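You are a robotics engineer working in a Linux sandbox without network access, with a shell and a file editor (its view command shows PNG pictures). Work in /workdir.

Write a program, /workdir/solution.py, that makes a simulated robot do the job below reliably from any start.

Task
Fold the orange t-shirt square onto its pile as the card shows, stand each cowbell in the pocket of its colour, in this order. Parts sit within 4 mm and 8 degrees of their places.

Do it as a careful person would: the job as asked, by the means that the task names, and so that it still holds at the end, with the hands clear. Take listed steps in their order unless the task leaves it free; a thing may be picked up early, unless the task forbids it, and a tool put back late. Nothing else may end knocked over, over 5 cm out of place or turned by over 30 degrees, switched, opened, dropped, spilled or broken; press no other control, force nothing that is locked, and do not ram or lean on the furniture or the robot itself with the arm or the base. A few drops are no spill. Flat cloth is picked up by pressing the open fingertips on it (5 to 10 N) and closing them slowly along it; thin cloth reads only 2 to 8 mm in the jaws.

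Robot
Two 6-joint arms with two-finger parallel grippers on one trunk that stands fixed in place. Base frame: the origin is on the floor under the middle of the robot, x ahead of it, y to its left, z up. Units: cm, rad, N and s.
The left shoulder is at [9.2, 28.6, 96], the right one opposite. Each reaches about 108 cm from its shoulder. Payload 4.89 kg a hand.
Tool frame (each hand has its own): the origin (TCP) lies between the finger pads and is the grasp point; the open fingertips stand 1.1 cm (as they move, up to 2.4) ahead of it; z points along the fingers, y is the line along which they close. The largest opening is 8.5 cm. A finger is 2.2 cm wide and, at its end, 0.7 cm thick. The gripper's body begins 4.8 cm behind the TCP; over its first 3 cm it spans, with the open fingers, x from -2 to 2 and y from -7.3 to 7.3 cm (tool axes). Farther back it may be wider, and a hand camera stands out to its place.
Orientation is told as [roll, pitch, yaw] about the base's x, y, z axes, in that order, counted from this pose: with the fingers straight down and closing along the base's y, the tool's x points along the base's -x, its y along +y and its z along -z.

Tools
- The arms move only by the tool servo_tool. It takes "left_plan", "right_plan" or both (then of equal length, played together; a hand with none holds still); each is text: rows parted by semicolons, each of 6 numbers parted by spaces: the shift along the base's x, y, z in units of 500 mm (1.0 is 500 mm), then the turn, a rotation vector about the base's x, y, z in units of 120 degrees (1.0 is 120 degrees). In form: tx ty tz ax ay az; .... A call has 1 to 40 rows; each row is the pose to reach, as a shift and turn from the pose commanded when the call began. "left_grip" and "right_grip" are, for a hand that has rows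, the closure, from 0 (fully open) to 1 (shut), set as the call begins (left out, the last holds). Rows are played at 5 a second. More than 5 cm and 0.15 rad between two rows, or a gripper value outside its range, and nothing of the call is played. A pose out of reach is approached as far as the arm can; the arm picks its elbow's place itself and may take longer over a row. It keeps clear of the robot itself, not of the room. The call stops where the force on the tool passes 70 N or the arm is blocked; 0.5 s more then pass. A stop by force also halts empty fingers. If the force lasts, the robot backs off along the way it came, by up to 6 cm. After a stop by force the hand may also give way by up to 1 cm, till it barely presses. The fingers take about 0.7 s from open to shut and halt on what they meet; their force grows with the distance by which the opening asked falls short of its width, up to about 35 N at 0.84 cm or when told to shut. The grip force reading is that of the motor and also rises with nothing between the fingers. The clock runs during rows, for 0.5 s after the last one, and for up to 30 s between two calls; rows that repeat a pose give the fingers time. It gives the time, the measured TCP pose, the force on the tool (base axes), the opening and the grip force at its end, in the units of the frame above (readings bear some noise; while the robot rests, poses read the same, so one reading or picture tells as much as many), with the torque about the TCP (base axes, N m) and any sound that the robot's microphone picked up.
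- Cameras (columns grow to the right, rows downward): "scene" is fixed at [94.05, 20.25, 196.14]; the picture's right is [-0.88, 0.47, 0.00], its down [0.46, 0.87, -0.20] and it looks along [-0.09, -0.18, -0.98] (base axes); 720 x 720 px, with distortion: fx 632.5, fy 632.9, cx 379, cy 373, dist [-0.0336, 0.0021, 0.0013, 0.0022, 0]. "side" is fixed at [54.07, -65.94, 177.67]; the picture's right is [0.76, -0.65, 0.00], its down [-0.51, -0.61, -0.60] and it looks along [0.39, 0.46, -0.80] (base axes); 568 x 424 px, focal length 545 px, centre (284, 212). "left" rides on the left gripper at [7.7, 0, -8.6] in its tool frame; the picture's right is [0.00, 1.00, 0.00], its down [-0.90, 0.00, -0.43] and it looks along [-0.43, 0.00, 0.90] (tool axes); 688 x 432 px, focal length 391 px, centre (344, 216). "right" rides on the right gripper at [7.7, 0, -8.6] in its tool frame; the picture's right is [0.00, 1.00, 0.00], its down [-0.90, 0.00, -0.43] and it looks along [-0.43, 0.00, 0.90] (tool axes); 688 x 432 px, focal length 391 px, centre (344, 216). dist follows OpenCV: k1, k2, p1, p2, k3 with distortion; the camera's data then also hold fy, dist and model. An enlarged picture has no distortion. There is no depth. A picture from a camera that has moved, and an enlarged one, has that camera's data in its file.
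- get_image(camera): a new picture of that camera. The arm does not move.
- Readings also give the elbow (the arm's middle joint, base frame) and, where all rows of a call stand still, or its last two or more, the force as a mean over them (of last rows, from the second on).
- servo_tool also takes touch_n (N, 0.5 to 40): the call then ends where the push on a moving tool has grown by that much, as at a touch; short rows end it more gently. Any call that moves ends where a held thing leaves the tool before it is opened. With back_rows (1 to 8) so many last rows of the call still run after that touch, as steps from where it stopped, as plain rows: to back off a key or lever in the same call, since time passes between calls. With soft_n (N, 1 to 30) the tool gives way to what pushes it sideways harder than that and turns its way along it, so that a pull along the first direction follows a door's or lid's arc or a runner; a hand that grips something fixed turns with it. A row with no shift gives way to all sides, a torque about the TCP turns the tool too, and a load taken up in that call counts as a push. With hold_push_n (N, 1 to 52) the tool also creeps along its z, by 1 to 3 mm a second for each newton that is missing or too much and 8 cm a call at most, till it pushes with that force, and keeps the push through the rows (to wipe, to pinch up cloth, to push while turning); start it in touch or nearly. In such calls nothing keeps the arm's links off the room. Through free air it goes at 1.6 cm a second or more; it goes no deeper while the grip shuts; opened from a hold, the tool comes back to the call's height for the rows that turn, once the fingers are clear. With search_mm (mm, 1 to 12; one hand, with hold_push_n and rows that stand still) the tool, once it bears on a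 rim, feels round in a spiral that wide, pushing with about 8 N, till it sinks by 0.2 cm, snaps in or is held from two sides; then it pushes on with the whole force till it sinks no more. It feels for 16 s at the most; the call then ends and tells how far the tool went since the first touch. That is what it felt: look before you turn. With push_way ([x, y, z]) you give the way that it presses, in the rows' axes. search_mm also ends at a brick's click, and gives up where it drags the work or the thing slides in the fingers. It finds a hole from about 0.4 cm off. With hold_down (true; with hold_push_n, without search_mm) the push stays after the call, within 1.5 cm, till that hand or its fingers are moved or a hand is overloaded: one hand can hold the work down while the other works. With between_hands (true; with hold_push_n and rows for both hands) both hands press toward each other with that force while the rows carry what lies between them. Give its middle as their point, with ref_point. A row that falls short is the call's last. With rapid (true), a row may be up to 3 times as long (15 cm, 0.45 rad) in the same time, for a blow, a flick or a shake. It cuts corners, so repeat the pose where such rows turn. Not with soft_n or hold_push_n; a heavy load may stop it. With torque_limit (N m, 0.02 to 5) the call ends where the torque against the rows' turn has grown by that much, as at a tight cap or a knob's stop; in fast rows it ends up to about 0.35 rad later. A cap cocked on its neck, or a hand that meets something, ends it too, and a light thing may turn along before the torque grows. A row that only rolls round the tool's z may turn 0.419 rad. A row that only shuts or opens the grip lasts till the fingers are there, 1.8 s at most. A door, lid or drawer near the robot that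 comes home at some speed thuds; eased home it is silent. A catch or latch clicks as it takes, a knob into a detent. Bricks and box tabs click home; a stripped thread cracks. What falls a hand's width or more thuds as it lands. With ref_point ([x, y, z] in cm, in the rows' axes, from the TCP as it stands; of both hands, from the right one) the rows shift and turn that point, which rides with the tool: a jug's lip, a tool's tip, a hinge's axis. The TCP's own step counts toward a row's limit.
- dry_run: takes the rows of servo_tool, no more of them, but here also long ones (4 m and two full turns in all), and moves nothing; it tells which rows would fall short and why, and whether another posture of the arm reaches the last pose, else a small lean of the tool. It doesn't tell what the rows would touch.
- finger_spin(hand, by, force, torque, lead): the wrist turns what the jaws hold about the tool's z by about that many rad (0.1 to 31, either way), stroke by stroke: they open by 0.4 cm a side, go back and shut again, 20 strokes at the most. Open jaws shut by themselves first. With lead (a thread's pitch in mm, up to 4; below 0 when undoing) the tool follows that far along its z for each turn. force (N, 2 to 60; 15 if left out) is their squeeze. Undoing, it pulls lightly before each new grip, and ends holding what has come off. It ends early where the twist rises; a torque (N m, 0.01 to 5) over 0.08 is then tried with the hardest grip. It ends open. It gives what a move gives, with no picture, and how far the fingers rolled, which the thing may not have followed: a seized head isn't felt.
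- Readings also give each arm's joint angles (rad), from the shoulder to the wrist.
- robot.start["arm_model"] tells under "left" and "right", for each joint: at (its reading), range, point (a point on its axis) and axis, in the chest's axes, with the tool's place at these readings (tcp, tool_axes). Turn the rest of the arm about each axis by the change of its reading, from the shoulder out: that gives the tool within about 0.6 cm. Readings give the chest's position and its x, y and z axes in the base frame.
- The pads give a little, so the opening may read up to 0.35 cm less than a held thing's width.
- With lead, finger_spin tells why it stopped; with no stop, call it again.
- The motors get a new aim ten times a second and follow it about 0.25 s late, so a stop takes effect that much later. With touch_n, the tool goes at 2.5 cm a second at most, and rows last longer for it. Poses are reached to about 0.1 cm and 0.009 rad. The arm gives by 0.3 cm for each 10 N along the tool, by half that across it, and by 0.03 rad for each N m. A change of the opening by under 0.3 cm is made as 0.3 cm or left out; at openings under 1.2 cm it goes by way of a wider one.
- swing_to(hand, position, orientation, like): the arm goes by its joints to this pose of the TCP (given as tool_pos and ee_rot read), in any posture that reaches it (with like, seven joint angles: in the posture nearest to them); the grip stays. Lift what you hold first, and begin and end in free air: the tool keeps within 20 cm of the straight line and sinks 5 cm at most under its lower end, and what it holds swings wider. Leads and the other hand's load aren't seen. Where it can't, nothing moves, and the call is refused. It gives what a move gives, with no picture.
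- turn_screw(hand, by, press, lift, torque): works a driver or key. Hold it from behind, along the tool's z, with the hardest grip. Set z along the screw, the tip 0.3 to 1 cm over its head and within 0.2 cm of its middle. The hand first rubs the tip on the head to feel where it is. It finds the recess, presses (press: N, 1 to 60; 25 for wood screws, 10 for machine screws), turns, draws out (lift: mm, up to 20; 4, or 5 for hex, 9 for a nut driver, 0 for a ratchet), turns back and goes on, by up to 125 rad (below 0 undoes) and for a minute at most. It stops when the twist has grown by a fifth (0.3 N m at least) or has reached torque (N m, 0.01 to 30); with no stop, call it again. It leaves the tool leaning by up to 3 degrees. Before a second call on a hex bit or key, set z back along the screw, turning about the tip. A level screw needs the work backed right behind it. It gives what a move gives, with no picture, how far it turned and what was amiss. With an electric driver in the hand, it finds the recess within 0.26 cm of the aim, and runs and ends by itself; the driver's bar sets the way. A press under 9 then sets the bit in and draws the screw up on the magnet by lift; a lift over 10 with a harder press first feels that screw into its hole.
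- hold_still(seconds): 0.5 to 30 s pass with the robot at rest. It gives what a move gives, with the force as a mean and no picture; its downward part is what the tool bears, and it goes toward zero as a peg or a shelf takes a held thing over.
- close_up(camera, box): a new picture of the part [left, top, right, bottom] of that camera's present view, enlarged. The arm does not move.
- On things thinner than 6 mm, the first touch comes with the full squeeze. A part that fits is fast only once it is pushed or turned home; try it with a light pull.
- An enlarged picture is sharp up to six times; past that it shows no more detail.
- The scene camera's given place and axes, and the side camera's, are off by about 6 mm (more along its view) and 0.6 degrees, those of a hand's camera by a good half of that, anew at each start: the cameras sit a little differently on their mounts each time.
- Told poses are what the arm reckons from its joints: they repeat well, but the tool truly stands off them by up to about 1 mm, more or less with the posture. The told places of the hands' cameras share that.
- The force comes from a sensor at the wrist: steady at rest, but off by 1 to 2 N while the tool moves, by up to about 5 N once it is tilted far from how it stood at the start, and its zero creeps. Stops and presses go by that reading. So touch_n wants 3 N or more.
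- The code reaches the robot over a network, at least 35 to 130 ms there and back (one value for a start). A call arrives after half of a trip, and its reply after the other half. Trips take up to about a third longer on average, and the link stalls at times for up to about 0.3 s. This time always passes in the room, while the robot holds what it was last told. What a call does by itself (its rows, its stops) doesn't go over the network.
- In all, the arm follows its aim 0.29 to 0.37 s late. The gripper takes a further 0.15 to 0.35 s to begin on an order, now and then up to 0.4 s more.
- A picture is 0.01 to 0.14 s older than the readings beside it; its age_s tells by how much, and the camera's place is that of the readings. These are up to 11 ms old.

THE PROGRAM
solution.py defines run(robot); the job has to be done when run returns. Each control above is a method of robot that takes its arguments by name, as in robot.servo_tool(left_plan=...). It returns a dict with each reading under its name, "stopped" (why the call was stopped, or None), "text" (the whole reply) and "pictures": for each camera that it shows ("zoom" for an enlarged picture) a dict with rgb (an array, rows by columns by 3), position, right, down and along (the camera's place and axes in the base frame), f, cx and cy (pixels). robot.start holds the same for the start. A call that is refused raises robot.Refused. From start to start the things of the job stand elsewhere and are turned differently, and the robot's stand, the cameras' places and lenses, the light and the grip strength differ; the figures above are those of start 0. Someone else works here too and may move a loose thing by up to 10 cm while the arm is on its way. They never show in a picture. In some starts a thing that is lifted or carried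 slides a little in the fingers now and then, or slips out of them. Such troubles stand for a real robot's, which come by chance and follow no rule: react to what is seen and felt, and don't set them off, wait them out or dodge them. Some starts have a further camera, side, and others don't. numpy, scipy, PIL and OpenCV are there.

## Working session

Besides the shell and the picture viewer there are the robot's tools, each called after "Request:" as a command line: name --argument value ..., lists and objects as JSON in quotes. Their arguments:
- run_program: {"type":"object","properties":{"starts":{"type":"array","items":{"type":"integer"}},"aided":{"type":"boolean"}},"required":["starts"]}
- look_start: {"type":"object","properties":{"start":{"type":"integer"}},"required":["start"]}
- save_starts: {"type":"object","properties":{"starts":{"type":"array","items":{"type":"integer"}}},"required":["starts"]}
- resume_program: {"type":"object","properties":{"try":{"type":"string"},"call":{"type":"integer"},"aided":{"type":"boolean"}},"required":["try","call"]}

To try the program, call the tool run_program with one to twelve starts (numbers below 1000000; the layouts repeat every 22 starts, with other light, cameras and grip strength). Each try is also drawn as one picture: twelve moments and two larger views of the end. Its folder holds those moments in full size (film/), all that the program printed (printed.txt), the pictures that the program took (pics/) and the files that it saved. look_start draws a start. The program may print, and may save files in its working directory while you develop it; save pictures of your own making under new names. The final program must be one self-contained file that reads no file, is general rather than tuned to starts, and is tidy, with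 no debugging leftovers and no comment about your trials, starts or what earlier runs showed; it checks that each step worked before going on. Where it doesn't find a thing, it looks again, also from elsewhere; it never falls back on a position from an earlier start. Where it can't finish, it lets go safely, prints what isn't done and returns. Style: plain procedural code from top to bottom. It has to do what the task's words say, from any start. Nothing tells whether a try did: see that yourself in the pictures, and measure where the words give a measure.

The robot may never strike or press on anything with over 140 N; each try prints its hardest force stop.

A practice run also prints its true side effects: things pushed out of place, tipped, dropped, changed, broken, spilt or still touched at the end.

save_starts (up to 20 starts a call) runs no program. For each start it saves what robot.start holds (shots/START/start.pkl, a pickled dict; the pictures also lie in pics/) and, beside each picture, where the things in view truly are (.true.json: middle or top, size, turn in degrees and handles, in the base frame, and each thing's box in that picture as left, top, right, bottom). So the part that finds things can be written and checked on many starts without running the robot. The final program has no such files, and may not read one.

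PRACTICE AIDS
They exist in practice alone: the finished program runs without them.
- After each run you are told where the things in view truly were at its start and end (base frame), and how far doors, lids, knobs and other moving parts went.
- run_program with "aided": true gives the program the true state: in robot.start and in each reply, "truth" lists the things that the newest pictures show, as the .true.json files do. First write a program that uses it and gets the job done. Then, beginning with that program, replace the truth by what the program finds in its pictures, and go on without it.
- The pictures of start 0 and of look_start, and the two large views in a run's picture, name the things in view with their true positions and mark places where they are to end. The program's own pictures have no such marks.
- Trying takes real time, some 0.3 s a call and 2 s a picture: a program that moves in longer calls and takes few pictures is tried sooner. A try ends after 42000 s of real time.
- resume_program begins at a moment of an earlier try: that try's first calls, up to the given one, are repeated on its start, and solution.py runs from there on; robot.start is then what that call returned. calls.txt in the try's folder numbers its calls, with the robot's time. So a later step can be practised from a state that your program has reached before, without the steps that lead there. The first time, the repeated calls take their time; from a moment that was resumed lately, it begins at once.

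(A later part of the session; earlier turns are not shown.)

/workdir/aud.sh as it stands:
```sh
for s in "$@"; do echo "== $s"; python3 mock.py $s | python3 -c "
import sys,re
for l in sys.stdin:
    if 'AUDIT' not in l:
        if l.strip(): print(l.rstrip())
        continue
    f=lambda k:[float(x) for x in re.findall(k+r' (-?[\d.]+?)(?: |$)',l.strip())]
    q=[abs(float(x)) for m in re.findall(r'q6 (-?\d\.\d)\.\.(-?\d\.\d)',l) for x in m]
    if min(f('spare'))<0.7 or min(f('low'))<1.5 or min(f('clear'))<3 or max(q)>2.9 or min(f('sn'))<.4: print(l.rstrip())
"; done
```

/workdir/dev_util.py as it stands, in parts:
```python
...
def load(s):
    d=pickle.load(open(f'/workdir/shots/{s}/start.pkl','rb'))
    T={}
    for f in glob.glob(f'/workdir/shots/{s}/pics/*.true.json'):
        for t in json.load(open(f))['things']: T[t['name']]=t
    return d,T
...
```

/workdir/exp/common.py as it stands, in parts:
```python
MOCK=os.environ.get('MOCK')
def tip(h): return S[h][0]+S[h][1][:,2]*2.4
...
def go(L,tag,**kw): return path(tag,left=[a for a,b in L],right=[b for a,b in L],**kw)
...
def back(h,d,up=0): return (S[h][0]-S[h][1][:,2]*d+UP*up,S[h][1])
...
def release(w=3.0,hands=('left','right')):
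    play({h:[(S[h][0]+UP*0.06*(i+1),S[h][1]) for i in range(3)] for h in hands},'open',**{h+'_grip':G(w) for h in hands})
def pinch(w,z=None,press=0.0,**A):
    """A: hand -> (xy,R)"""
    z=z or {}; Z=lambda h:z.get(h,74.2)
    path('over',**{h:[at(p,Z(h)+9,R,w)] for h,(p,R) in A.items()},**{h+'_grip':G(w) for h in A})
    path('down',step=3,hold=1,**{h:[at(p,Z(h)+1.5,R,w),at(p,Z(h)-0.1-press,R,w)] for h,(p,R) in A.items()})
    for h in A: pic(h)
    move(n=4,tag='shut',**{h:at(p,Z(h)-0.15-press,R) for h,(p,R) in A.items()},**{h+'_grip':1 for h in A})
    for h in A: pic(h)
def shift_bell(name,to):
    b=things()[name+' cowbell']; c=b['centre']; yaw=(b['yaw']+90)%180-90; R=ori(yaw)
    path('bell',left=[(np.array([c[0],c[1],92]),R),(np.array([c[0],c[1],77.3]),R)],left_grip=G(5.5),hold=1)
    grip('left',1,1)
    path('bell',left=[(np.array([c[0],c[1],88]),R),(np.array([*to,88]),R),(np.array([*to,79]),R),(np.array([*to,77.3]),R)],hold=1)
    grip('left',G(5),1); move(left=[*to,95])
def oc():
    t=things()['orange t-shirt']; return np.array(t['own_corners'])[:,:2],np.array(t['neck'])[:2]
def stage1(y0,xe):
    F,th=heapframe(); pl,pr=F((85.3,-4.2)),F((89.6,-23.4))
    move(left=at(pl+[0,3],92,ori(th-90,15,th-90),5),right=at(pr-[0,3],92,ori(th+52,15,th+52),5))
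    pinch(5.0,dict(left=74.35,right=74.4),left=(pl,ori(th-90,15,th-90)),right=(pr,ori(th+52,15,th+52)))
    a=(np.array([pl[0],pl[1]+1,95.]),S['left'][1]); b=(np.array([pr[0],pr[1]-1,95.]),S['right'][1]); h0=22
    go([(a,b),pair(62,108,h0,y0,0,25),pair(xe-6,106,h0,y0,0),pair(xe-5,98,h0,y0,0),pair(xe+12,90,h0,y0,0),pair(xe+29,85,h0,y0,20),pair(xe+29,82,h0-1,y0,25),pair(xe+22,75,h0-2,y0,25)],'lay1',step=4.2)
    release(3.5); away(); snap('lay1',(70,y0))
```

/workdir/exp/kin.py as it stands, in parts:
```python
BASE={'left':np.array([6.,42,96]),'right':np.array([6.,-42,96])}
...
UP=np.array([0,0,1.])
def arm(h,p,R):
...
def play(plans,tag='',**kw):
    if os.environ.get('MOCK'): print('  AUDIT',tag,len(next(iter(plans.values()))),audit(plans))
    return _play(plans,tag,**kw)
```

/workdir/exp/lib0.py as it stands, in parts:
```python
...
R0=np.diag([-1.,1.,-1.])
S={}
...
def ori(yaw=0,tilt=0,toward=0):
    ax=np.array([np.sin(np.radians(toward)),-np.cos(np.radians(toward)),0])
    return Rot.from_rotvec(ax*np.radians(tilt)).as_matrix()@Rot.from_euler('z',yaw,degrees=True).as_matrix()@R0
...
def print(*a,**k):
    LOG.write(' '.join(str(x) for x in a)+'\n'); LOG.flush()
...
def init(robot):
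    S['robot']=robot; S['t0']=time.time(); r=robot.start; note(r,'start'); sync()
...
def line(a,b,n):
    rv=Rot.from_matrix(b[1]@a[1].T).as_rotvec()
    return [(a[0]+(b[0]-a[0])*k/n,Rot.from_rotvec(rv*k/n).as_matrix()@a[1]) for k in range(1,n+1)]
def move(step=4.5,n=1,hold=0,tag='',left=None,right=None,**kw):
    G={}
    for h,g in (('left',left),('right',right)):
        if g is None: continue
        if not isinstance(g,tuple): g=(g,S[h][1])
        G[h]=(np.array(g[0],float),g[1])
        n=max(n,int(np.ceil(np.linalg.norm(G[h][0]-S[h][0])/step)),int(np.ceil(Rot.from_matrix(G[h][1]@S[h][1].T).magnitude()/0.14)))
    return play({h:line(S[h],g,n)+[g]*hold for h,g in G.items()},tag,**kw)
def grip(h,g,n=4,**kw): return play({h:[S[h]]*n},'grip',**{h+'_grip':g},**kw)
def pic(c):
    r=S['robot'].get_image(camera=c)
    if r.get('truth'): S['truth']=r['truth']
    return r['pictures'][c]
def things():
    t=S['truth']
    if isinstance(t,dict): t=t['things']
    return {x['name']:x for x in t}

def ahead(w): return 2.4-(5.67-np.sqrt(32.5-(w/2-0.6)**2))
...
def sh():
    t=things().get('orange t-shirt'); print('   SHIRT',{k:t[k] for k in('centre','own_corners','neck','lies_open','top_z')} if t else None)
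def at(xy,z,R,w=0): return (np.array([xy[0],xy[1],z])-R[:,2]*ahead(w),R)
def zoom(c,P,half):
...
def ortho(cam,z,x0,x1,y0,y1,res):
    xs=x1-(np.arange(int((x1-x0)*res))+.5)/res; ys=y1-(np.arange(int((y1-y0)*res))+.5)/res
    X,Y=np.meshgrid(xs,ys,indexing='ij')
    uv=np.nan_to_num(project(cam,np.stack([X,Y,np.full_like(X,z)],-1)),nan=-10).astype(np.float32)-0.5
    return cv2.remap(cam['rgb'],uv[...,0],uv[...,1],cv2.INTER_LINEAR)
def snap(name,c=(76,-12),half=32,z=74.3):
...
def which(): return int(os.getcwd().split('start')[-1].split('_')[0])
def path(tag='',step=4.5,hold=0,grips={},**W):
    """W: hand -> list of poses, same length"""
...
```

View /workdir/tmp/a.jpg

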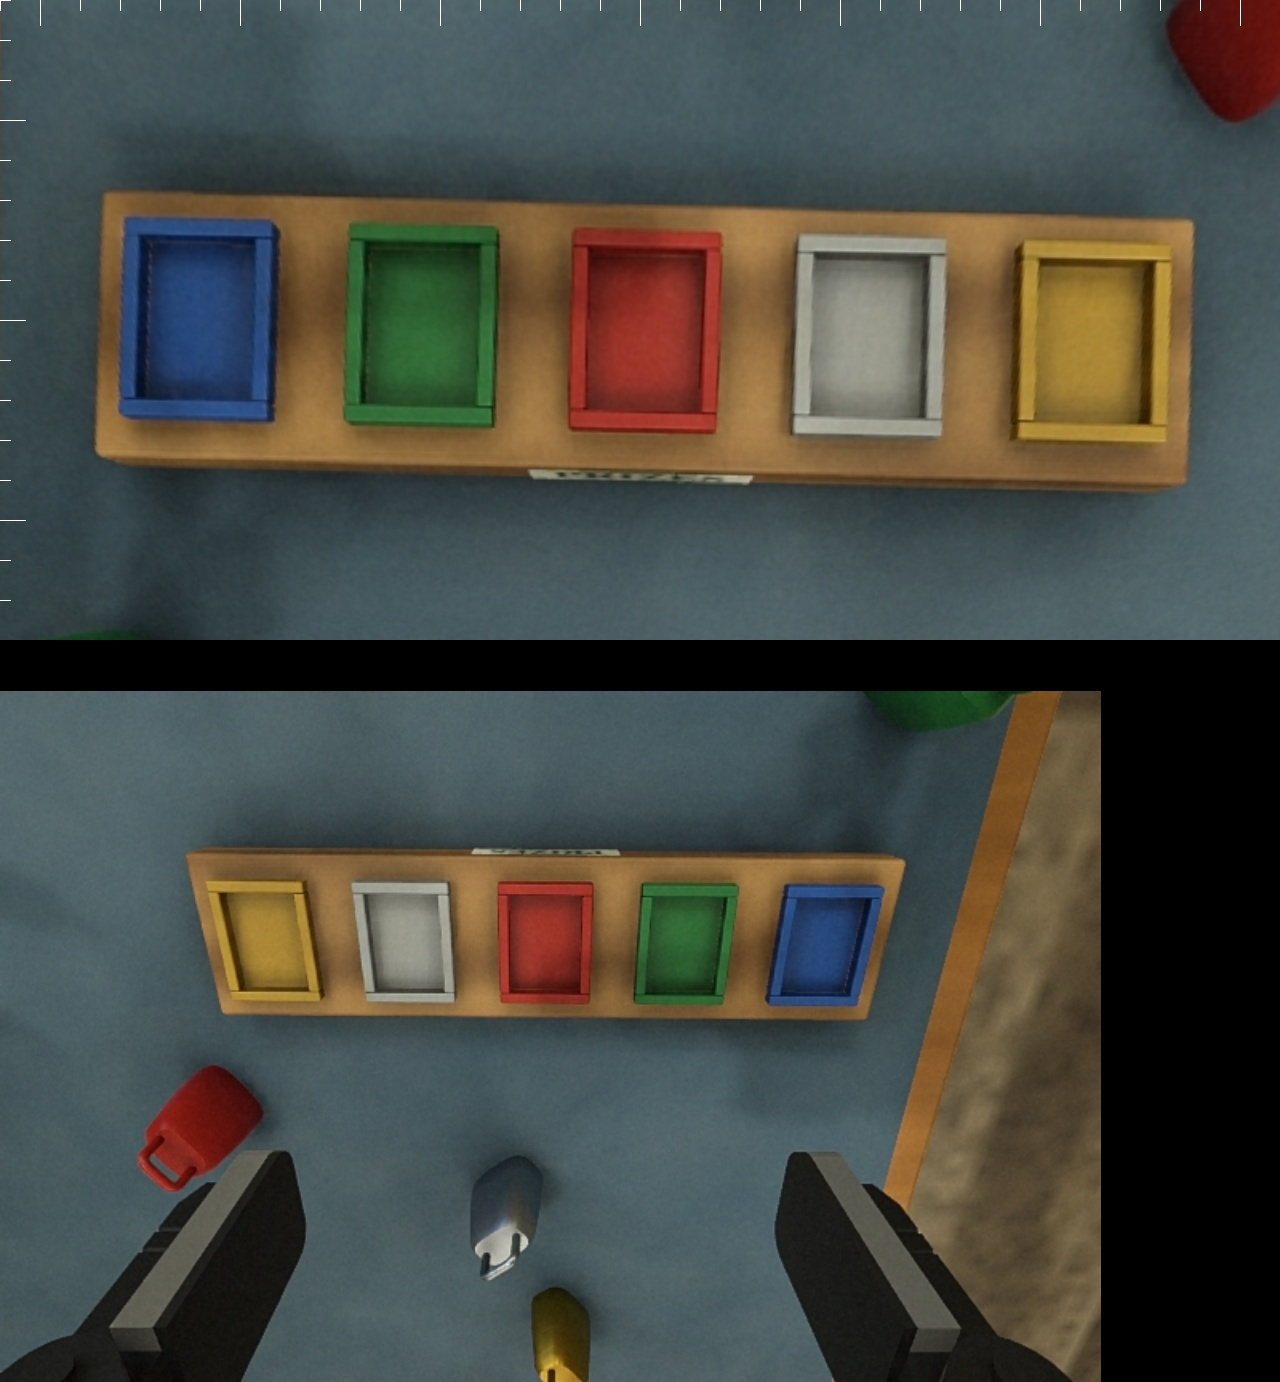

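```bash
cd /workdir; cat > exp/vis.py <<'E'
def orange(rgb):
    f=cv2.GaussianBlur(rgb,(0,0),1).astype(float)+1; g=f[...,1]/f[...,0]; b=f[...,2]/f[...,0]
    m=(g<.62)&(g>.3)&(b<.45)&(f[...,0]>40)
    return m
def sil(cam,c,z=74.4,half=34,name=None,res=8,cut=None):
    o=ortho(cam,z,c[0]-half,c[0]+half,c[1]-half,c[1]+half,res)
    f=cv2.GaussianBlur(o,(0,0),1).astype(float)+1; g=f[...,1]/f[...,0]; b=f[...,2]/f[...,0]
    m=(g<.68)&(g>.25)&(b<.55)&(f[...,0]>30)
    g0=np.median(g[m]); m&=g<g0+.075
    m=cv2.morphologyEx(m.astype(np.uint8),cv2.MORPH_CLOSE,np.ones((3,3)))
    m=cv2.morphologyEx(m,cv2.MORPH_OPEN,np.ones((5,5)))
    cs=cv2.findContours(m,cv2.RETR_EXTERNAL,cv2.CHAIN_APPROX_NONE)[0]
    cs=[k for k in cs if cv2.contourArea(k)>100*res*res]
    k=max(cs,key=lambda k:cv2.pointPolygonTest(k,(half*res*1.,half*res*1.),True))
    P=np.stack([c[0]+half-(k[:,0,1]+.5)/res,c[1]+half-(k[:,0,0]+.5)/res],1)
    if name:
        o=o.copy(); cv2.drawContours(o,[k],-1,(0,255,0),1)
        for gg in range(-200,200,5):
            u=int((c[1]+half-gg)*res); v=int((c[0]+half-gg)*res)
            cv2.line(o,(u,0),(u,8),(255,255,255),1); cv2.line(o,(0,v),(8,v),(255,255,255),1)
            if gg%10==0: cv2.putText(o,str(gg),(u-8,22),0,0.4,(255,255,255),1); cv2.putText(o,str(gg),(10,v+4),0,0.4,(255,255,255),1)
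        S['n']=S.get('n',0)+1; cv2.imwrite('s%02d_%s.jpg'%(S['n'],name),o[...,::-1])
    return P
def lean(R,tipp,h,margin=1.2,w=0):
    d=np.array([*(np.array(tipp[:2])-BASE[h][:2]),0]); d/=np.linalg.norm(d); ax=np.cross(d,UP)
    for a in range(0,80,2):
        Q=Rot.from_rotvec(ax*np.radians(a)).as_matrix()@R; p=np.array(tipp)-Q[:,2]*ahead(w)
        if arm(h,p,Q)['spare']>margin: break
    return p,Q
E
cat > exp/e5.py <<'E'
def tl(yaw,fwd,inw=0,toward=0): return ori(0,fwd,0)@R0.T@ori(yaw,inw,toward)
def W(h): return S['r'][h+'_gripper_width']
def offhand(h): return [back(h,4,2),back(h,4,8)]
def look(name,c,z=74.4,half=30):
    path('look',left=offhand('left')+[(np.array([c[0]-9,c[1],116.]),ori(0,0))],right=offhand('right')+[(np.array([50,-50,100.]),ori(0))],left_grip=G(3),right_grip=G(3))
    grip('left',0,1)
    P=sil(pic('left'),c,z,half,name); sh(); return P
def edge(P,axis,sign,lo,hi):
    o=1-axis; T=np.arange(lo,hi,1.); V=[sign*np.max(sign*P[np.abs(P[:,o]-t)<.3,axis]) for t in T]
    return np.poly1d(np.polyfit(T,V,1))
def run(robot):
    init(robot); k=(which()//22)%12; y0=-2; xe=54; print('variant',k)
    try: body(robot,k,y0,xe)
    except Exception:
        import traceback; print(traceback.format_exc())
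def body(robot,k,y0,xe):
    # pile and board views
    move(left=(np.array([60,40,98.]),ori(0)),right=(np.array([70,-40,105.]),ori(0)))
    pic('left'); pic('scene'); pic('side'); P=sil(pic('right'),(68,-39),77.3,18,'pile')
    (cx,cy),(a,b),ang=cv2.minAreaRect(P.astype(np.float32)); ang=(ang+45)%90-45; pc=np.array([cx,cy]); print('pile',pc,a,b,ang)
    if MOCK: pc=np.array([68,-39.]); ang=10
    move(left=(np.array([63,40,95.]),ori(-90))); pic('left')
    move(left=(np.array([69.7,12.4,92.]),ori(0))); pic('left')
    shift_bell('red',(91,42)); move(left=(np.array([80,30,100.]),ori(-60)),right=(np.array([72,-25,100.]),ori(0))); pic('left'); pic('right')
    stage1(y0,xe)
    C,N=oc()
    if MOCK: C=np.array([[57.7,14,],[57.4,-17],[78,-23],[76,19]]); N=np.array([86.4,-2])
    ws=[3.5,4.5][k%2]; w=3.5; sl=15
    ps=N+[-2.4-(sl-13.2)*0.6-1.3-.3*(k%2),sl]; ss=sl-ws/2
    ph=C[0]+[-0.6,0.0]+[1.8,-(w/2-1)]; sh_=16.25-(w-1)
    Rh=ori(0,33,0); Rs=ori(0,12,0); T=45
    path('over',left=[at(ph,83,Rh,w)],right=[at(ps,83,Rs,ws)],left_grip=G(w),right_grip=G(ws))
    path('down',step=3,hold=1,left=[at(ph,75.7,Rh,w),at(ph,74.2,Rh,w)],right=[at(ps,75.7,Rs,ws),at(ps,74.0,Rs,ws)])
    move(n=4,tag='shut',left=at(ph,74.15,Rh),right=at(ps,73.95,Rs),left_grip=1,right_grip=1)
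    if not MOCK and min(W('left'),W('right'))<.1: return print('EMPTY')
    def two(x,z,half,fwd,dx=0,dz=0): return at((x,y0+2+half),z,tl(-90,fwd)),at((x+dx,y0+2-half),z+dz,tl(-90,fwd))
    m=(ph+ps)/2
    L=[(at(ph,84,Rh),at(ps,84,Rs))]
    for f,z,half in((0.25,97,15),(0.6,110,16.5),(1,118,17)):
        a=np.radians(180-90*f); c=m*(1-f)+np.array([72,y0+2])*f; u=np.array([np.cos(a),np.sin(a)])
        L.append((at(c+half*u,z,ori(-90*f,25*(1-f),0)),at(c-half*u,z,ori(-90*f,20*(1-f),45))))
    if go(L,'lift2',step=4.2)['stopped']: return
    go([two(72,118,22,0)],'stretch',touch_n=3); half=(tip('left')[1]-tip('right')[1])/2-0.5
    if MOCK: half=20
    print('half',half); zoom('side',[72,0,100],32)
    xc=65; dx=sh_-ss; xl=xc-sh_
    if go([two(88,117,half,55,dx),two(89,108.5,half,55,dx),two(72,91,half,T,dx),two(xl+4,78,half,T,dx),two(xl,75.3,half,T,dx)],'lay2',step=4)['stopped']: return
    def fold(f,hgt):
        out=[]
        for s in(sh_,ss):
            r=s-8.6; out.append((xc-8.6-r*np.cos(f*np.pi),75+hgt*r*np.sin(f*np.pi)+0.3*f))
        return two(out[0][0],out[0][1],half,T-(T+40)*f,out[1][0]-out[0][0],out[1][1]-out[0][1])
    go([fold(f,0.7) for f in(.25,.5,.75,1)],'fold1',step=2,hold=1)
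    release(3.0)
    try: P=look('fold1',(70,y0))
    except Exception:
        if not MOCK: raise
    if MOCK: P=sil(load_pic('064_zoom.png'.replace('064','048')),(70,y0))
    # far fold
    yh,yc=P[:,1].max(),P[:,1].min(); near=edge(P,0,-1,yc+9,yh-3); far=edge(P,0,1,yc+24,yh-3)
    neck=P[P[:,1]<yc+1.2,0]; xn=(neck.max()+neck.min())/2
    hem=edge(P,1,1,near(yh)+2,far(yh)-2); xh=far(yh); sv=P[P[:,0]>P[:,0].max()-.4].mean(0)
    print('near',near.c,'far',far.c,'hem',hem.c,'yc',yc,'neck',xn,neck.max()-neck.min(),'sleeve',sv)
    crease=lambda y:near(y)+17.7
    w=3.5; mh='xy'[(k//2)%2]; msl='xy'[(k//4)%2]
    if mh=='x': ph=np.array([xh+1-w/2,hem(xh)-1.3]); Rh=ori(-90); th=45
    else: ph=np.array([xh-1.3,hem(xh)+1-w/2]); Rh=ori(0,20,0); th=25
    if msl=='x': ps=sv+[1-w/2,0]; Rs=ori(90); ts=45
    else: ps=sv+[-1.4,0]; Rs=ori(0,22,0); ts=23
    pinch(w,left=(ph,Rh),right=(ps,Rs))
    def fold2(f,hgt):
        out=[]
        for p,R,e,t in((ph,Rh,xh,th),(ps,Rs,sv[0],ts)):
            x1=2*crease(p[1])-e+1.9; r=(p[0]-x1)/2
            out.append(at((x1+r+r*np.cos(f*np.pi),p[1]),74.5+hgt*r*np.sin(f*np.pi)+0.9*f,tl(0,t*f)@R0.T@R))
        return tuple(out)
    if go([fold2(f,0.7) for f in(.15,.3,.5,.7,.85,1)],'fold2',step=3,hold=1)['stopped']: return
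    pic('left');pic('right'); release(3.0)
    try: P=look('fold2',(66,y0),74.6)
    except Exception:
        if not MOCK: raise
    if MOCK: P=sil(load_pic('064_zoom.png'),(70,y0))
    # hem to collar
    yh,yc=P[:,1].max(),P[:,1].min(); near=edge(P,0,-1,yc+9,yh-3); far=edge(P,0,1,yc+9,yh-3); mid=(near+far)/2
    hem=edge(P,1,1,near(yh)+2,far(yh)-2); yh=hem(mid(yh)); L=yh-yc; travel=2*(L-21.7)-1.1
    print('strip',near.c,far.c,'L',L,'width',far(yh)-near(yh),far(yc)-near(yc))
    mode=['one','one','two'][k%3]; H=[9,15][(k//3)%2]; w=3.5
    def arc(p,R,f,t,dx=0):
        y1=yh-travel+1.5; y=p[1]+(y1-p[1])*f; z=74.3+2*f+H*np.sin(np.pi*f)**.8
        return at((p[0]+mid(y)-mid(p[1]),y),z,Rot.from_euler('x',t*min(1,2*f),degrees=True).as_matrix()@R)
    Fs=(.04,.12,.25,.5,.75,.88,.96,.9999)
    if mode=='one':
        move(left=(np.array([50,45,103.]),ori(0)),right=(np.array([62,-20,95.]),ori(0)))
        p=np.array([mid(yh),yh+1-w/2]); R=ori(0); pinch(w,right=(p,R))
        if path('fold3',step=3,hold=1,right=[arc(p,R,f,45) for f in Fs])['stopped']: return
        pic('right'); zoom('scene',[66,-5,76],25); release(3.0,['right'])
    else:
        pl=np.array([mid(yh)+5.5,hem(mid(yh)+5.5)+1-w/2]); pr=np.array([mid(yh)-5.5,hem(mid(yh)-5.5)+1-w/2]); Rl=ori(-179.9); Rr=ori(0,35,0)
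        move(left=(np.array([75,25,100.]),ori(-90)),right=(np.array([55,-10,95.]),ori(0,35,0)))
        pinch(w,z=dict(left=74.45,right=74.45),left=(pl,Rl),right=(pr,Rr))
        if path('fold3',step=3,hold=1,left=[arc(pl,Rl,f,0) for f in Fs],right=[arc(pr,Rr,f,25) for f in Fs])['stopped']: return
        pic('right'); pic('left'); release(3.0)
        path('off',left=offhand('left')+[(np.array([70,10,100.]),ori(-90))],right=offhand('right')+[(np.array([50,-35,100.]),ori(0))])
    try: P=look('fold3',(66,-11),75,20)
    except Exception:
        if not MOCK: raise
    if MOCK: P=P[P[:,1]<0]; P=np.vstack([P,np.stack([np.arange(56,75,.1),np.zeros(190)],1)])
    yF,yc=P[:,1].max(),P[:,1].min(); near=edge(P,0,-1,yc+5,yF-2); far=edge(P,0,1,yc+5,yF-2); mid=(near+far)/2
    Fe=edge(P,1,1,near(yF)+2,far(yF)-2); xm=mid(yF); yF=Fe(xm); print('packet',yF-yc,far(yF)-near(yF),far(yc+3)-near(yc+3))
    w=[4,5.5,4,7][k%4]; Tl=[45,65][(k//4)%2]; drag=[3,1,-5][k//4]
    move(left=(np.array([xm,yF+42,96.]),ori(-90,50,-90)),right=(np.array([62,-20,95.]),ori(0))); pic('left')
    p=np.array([xm,yF+1.0-w/2]); R=ori(0); pinch(w,z=dict(right=74.5),right=(p,R)); pic('left')
    r=path('lift4',step=3,hold=2,right=[at(p+[0,-1],77,R),at(p+[0,-8],90,R),at(p+[0,-14],99,R),at(p+[0,-14],105,R)]); pic('left'); zoom('side',[xm,yF-14,93],20); sh()
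    if r['stopped']: return
    u=np.array([np.cos(np.radians(ang)),np.sin(np.radians(ang))]); hang=21.7-(w-1)*.7; end=-11+(w-1)*.7
    Rp=lambda t:ori(ang-90,t,ang)
    path('carry',hold=3,right=[at(pc+u*(end+hang+drag),78+hang+4,Rp(35))],left=[(np.array([xm-5,0,100.]),ori(-90,40,-90))]); pic('left'); zoom('side',[*pc,90],20)
    path('lay4',step=2,hold=1,right=[at(pc+u*(end+hang+drag),78.5+hang,Rp(35)),at(pc+u*(end+(hang+drag)*.5),79+hang*.5,Rp(Tl)),at(pc+u*(end+1),80.3,Rp(Tl)),at(pc+u*end,79.3,Rp(Tl))])
    pic('left'); pic('right'); zoom('scene',[*pc,79],18)
    play({'right':[(S['right'][0]+UP*.08*(i+1),S['right'][1]) for i in range(3)]},'open',right_grip=G(3))
    path('off',right=[back('right',4,0),back('right',7,6),(np.array([50,-60,100.]),ori(-30))],left=[S['left'],S['left'],(np.array([xm,-12,88.]),ori(-90,50,-90))]); pic('left')
    snap('end',pc,18,79); zoom('side',[*pc,79],18)
    path('view',right=[(np.array([70,-40,105.]),ori(0))],left=[(np.array([70,25,100.]),ori(0))],right_grip=0,left_grip=0); sil(pic('right'),(68,-39),78.5,18,'top'); sh()
    # bell
    b=things()['silver cowbell']; c=np.array(b['centre']); R=ori((b['yaw']+90)%180-90)
    move(left=(np.array([c[0],c[1],92]),R)); pic('left'); move(left=(np.array([c[0],c[1],84]),R),left_grip=G(5)); pic('left')
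    zg=[78,78.6,79.2][k%3]; move(left=(np.array([c[0],c[1],zg]),R),hold=1); pic('left'); grip('left',1,1); pic('left'); print(things().get('silver cowbell'))
    move(left=(np.array([c[0],c[1],90]),R)); pic('left')
    B=things()['prize board']; a=np.radians(B['yaw']); q=np.array(B['centre'][:2])+5.6*np.array([np.sin(a),-np.cos(a)]); R=ori(B['yaw'])
    move(left=(np.array([*q,90]),R)); pic('left'); move(left=(np.array([*q,zg+3]),R),hold=1); pic('left')
    move(left=(np.array([*q,zg]),R),n=12,touch_n=4,tag='insert'); pic('left'); grip('left',G(3.6),1); move(left=(np.array([*q,92]),R)); pic('left'); print(things().get('silver cowbell'),things().get('prize board'))
def load_pic(n):
    p='/workdir/runs/006_start5/pics/'+n; c=json.load(open(p.replace('.png','.json'))); c['rgb']=cv2.imread(p)[...,::-1].copy(); return c
E
cat exp/lib0.py exp/kin.py exp/common.py exp/vis.py exp/e5.py > solution.py
python3 - <<'E'
import re
s=open('/workdir/solution.py').read()
import os; os.chdir('/workdir/tmp')
G={}; exec(s,G)
c=G['load_pic']('067_left.png'); P=G['sil'](c,(66,-2),74.6,30,'t'); print(P.min(0),P.max(0))
E
sed -i 's/^def sil(cam,c,z=74.4,half=34,name=None,res=8,cut=None):/def sil(cam,c,z=74.4,half=34,name=None,res=8,cut=None):\n    if MOCK and name in("pile","top"): return np.array([[0,0],[1,1],[0,1.]])/' exp/vis.py; cat exp/lib0.py exp/kin.py exp/common.py exp/vis.py exp/e5.py > solution.py; bash aud.sh 5 49 115 181 225; grep -A12 Traceback tmp/mock_start*/log.txt | head -30
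```

```text
[ 56.8125 -23.1875] [77.0625 21.4375]
== 5
time 140.8
== 49
time 144.79999999999998
  AUDIT over 12  l: spare 16.1 q6 -3.0..-1.6 sn 1.00 low 14.4 r: spare 17.0 q6 -0.7..-0.4 sn 0.91 low 11.9 clear 7.1
  AUDIT down 5  l: spare 21.4 q6 -3.0..-3.0 sn 1.00 low 5.3 r: spare 17.1 q6 -0.7..-0.7 sn 0.91 low 2.8 clear 7.1
  AUDIT shut 4  l: spare 22.3 q6 -3.0..-3.0 sn 1.00 low 5.3 r: spare 17.1 q6 -0.7..-0.7 sn 0.91 low 2.8 clear 7.1
  AUDIT fold3 20  l: spare 2.2 q6 -3.0..-2.5 sn 1.00 low 7.1 r: spare 19.1 q6 -0.7..-0.3 sn 0.92 low 4.3 clear 7.2
  AUDIT off 16  l: spare 0.2 q6 -2.5..-1.3 sn 1.00 low 10.5 r: spare 38.6 q6 -0.2..0.1 sn 0.93 low 7.0 clear 10.1
== 115
time 145.59999999999997
  AUDIT over 12  l: spare 16.1 q6 -3.0..-1.6 sn 1.00 low 14.4 r: spare 17.0 q6 -0.7..-0.4 sn 0.91 low 11.9 clear 7.1
  AUDIT down 5  l: spare 21.4 q6 -3.0..-3.0 sn 1.00 low 5.3 r: spare 17.1 q6 -0.7..-0.7 sn 0.91 low 2.8 clear 7.1
  AUDIT shut 4  l: spare 22.3 q6 -3.0..-3.0 sn 1.00 low 5.3 r: spare 17.1 q6 -0.7..-0.7 sn 0.91 low 2.8 clear 7.1
  AUDIT fold3 23  l: spare 2.2 q6 -3.0..-2.5 sn 1.00 low 6.8 r: spare 18.1 q6 -0.7..-0.3 sn 0.92 low 4.3 clear 7.2
  AUDIT off 16  l: spare 0.2 q6 -2.5..-1.3 sn 1.00 low 10.5 r: spare 38.6 q6 -0.2..0.1 sn 0.93 low 7.0 clear 10.1
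== 181
time 144.39999999999998
  AUDIT over 12  l: spare 16.1 q6 -3.0..-1.6 sn 1.00 low 14.4 r: spare 17.0 q6 -0.7..-0.4 sn 0.91 low 11.9 clear 7.1
  AUDIT down 5  l: spare 21.4 q6 -3.0..-3.0 sn 1.00 low 5.3 r: spare 17.1 q6 -0.7..-0.7 sn 0.91 low 2.8 clear 7.1
  AUDIT shut 4  l: spare 22.3 q6 -3.0..-3.0 sn 1.00 low 5.3 r: spare 17.1 q6 -0.7..-0.7 sn 0.91 low 2.8 clear 7.1
  AUDIT fold3 20  l: spare 2.2 q6 -3.0..-2.5 sn 1.00 low 7.1 r: spare 19.1 q6 -0.7..-0.3 sn 0.92 low 4.3 clear 7.2
  AUDIT off 16  l: spare 0.2 q6 -2.5..-1.3 sn 1.00 low 10.5 r: spare 38.6 q6 -0.2..0.1 sn 0.93 low 7.0 clear 10.1
== 225
time 140.79999999999998
numpy/_core/fromnumeric.py:3860: RuntimeWarning: Mean of empty slice.
  return _methods._mean(a, axis=axis, dtype=dtype,
numpy/_core/_methods.py:144: RuntimeWarning: invalid value encountered in scalar divide
  ret = ret.dtype.type(ret / rcount)
numpy/_core/fromnumeric.py:3860: RuntimeWarning: Mean of empty slice.
  return _methods._mean(a, axis=axis, dtype=dtype,
numpy/_core/_methods.py:144: RuntimeWarning: invalid value encountered in scalar divide
  ret = ret.dtype.type(ret / rcount)
numpy/_core/fromnumeric.py:3860: RuntimeWarning: Mean of empty slice.
  return _methods._mean(a, axis=axis, dtype=dtype,
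numpy/_core/_methods.py:144: RuntimeWarning: invalid value encountered in scalar divide
  ret = ret.dtype.type(ret / rcount)
numpy/_core/fromnumeric.py:3860: RuntimeWarning: Mean of empty slice.
  return _methods._mean(a, axis=axis, dtype=dtype,
numpy/_core/_methods.py:144: RuntimeWarning: invalid value encountered in scalar divide
  ret = ret.dtype.type(ret / rcount)
numpy/_core/fromnumeric.py:3860: RuntimeWarning: Mean of empty slice.
  return _methods._mean(a, axis=axis, dtype=dtype,
numpy/_core/_methods.py:144: RuntimeWarning: invalid value encountered in scalar divide
  ret = ret.dtype.type(ret / rcount)
```

```bash
cd /workdir; sed -i 's/Rl=ori(-179.9)/Rl=ori(-170)/' exp/e5.py; cat exp/lib0.py exp/kin.py exp/common.py exp/vis.py exp/e5.py > solution.py; bash aud.sh 49 2>/dev/null; grep -v AUDIT tmp/mock_start49/log.txt | grep -v "t=" | cut -c1-200
```

```text
== 49
time 143.99999999999997
  AUDIT off 14  l: spare 0.2 q6 -2.4..-1.3 sn 1.00 low 10.5 r: spare 38.6 q6 -0.2..0.1 sn 0.93 low 7.0 clear 10.1
variant 2
pile [0.24999999 0.74999994] 1.4142134189605713 0.7071067094802856 -45.0
   SHIRT {'centre': [74.5, -2.8, 77.5], 'own_corners': [[69.9, -3.0, 74.3], [73.9, -4.0, 74.1], [78.4, -10.4, 74.1], [73.4, 7.6, 74.1]], 'neck': [79.9, -1.9, 74.7], 'lies_open': 0.21, 'top_z': 85.8}
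half 20
near [-1.79389663e-02  5.67261630e+01] far [-3.24754902e-02  8.31483992e+01] hem [-0.04965415 23.91886421] yc -22.5625 neck 67.125 9.875 sleeve [88.28125 -9.5    ]
strip [1.19822214e-02 5.73073179e+01] [5.44583944e-02 7.61415858e+01] L 43.43701234836918 width 19.726246813001183 17.88120876099711
packet 22.4375 19.308421415441167 17.03952205882357
   SHIRT {'centre': [74.5, -2.8, 77.5], 'own_corners': [[69.9, -3.0, 74.3], [73.9, -4.0, 74.1], [78.4, -10.4, 74.1], [73.4, 7.6, 74.1]], 'neck': [79.9, -1.9, 74.7], 'lies_open': 0.21, 'top_z': 85.8}
   SHIRT {'centre': [74.5, -2.8, 77.5], 'own_corners': [[69.9, -3.0, 74.3], [73.9, -4.0, 74.1], [78.4, -10.4, 74.1], [73.4, 7.6, 74.1]], 'neck': [79.9, -1.9, 74.7], 'lies_open': 0.21, 'top_z': 85.8}
   SHIRT {'centre': [74.5, -2.8, 77.5], 'own_corners': [[69.9, -3.0, 74.3], [73.9, -4.0, 74.1], [78.4, -10.4, 74.1], [73.4, 7.6, 74.1]], 'neck': [79.9, -1.9, 74.7], 'lies_open': 0.21, 'top_z': 85.8}
{'name': 'silver cowbell', 'centre': [75.2, 27.4, 76.9], 'size': [3.7, 2.5, 5.9], 'yaw': 22.0, 'tilt': 0, 'foot_top_z': [74.0, 79.9], 'box': [93, 244, 135, 286]}
{'name': 'silver cowbell', 'centre': [75.2, 27.4, 76.9], 'size': [3.7, 2.5, 5.9], 'yaw': 22.0, 'tilt': 0, 'foot_top_z': [74.0, 79.9], 'box': [93, 244, 135, 286]} {'name': 'prize board', 'centre': [63.
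```

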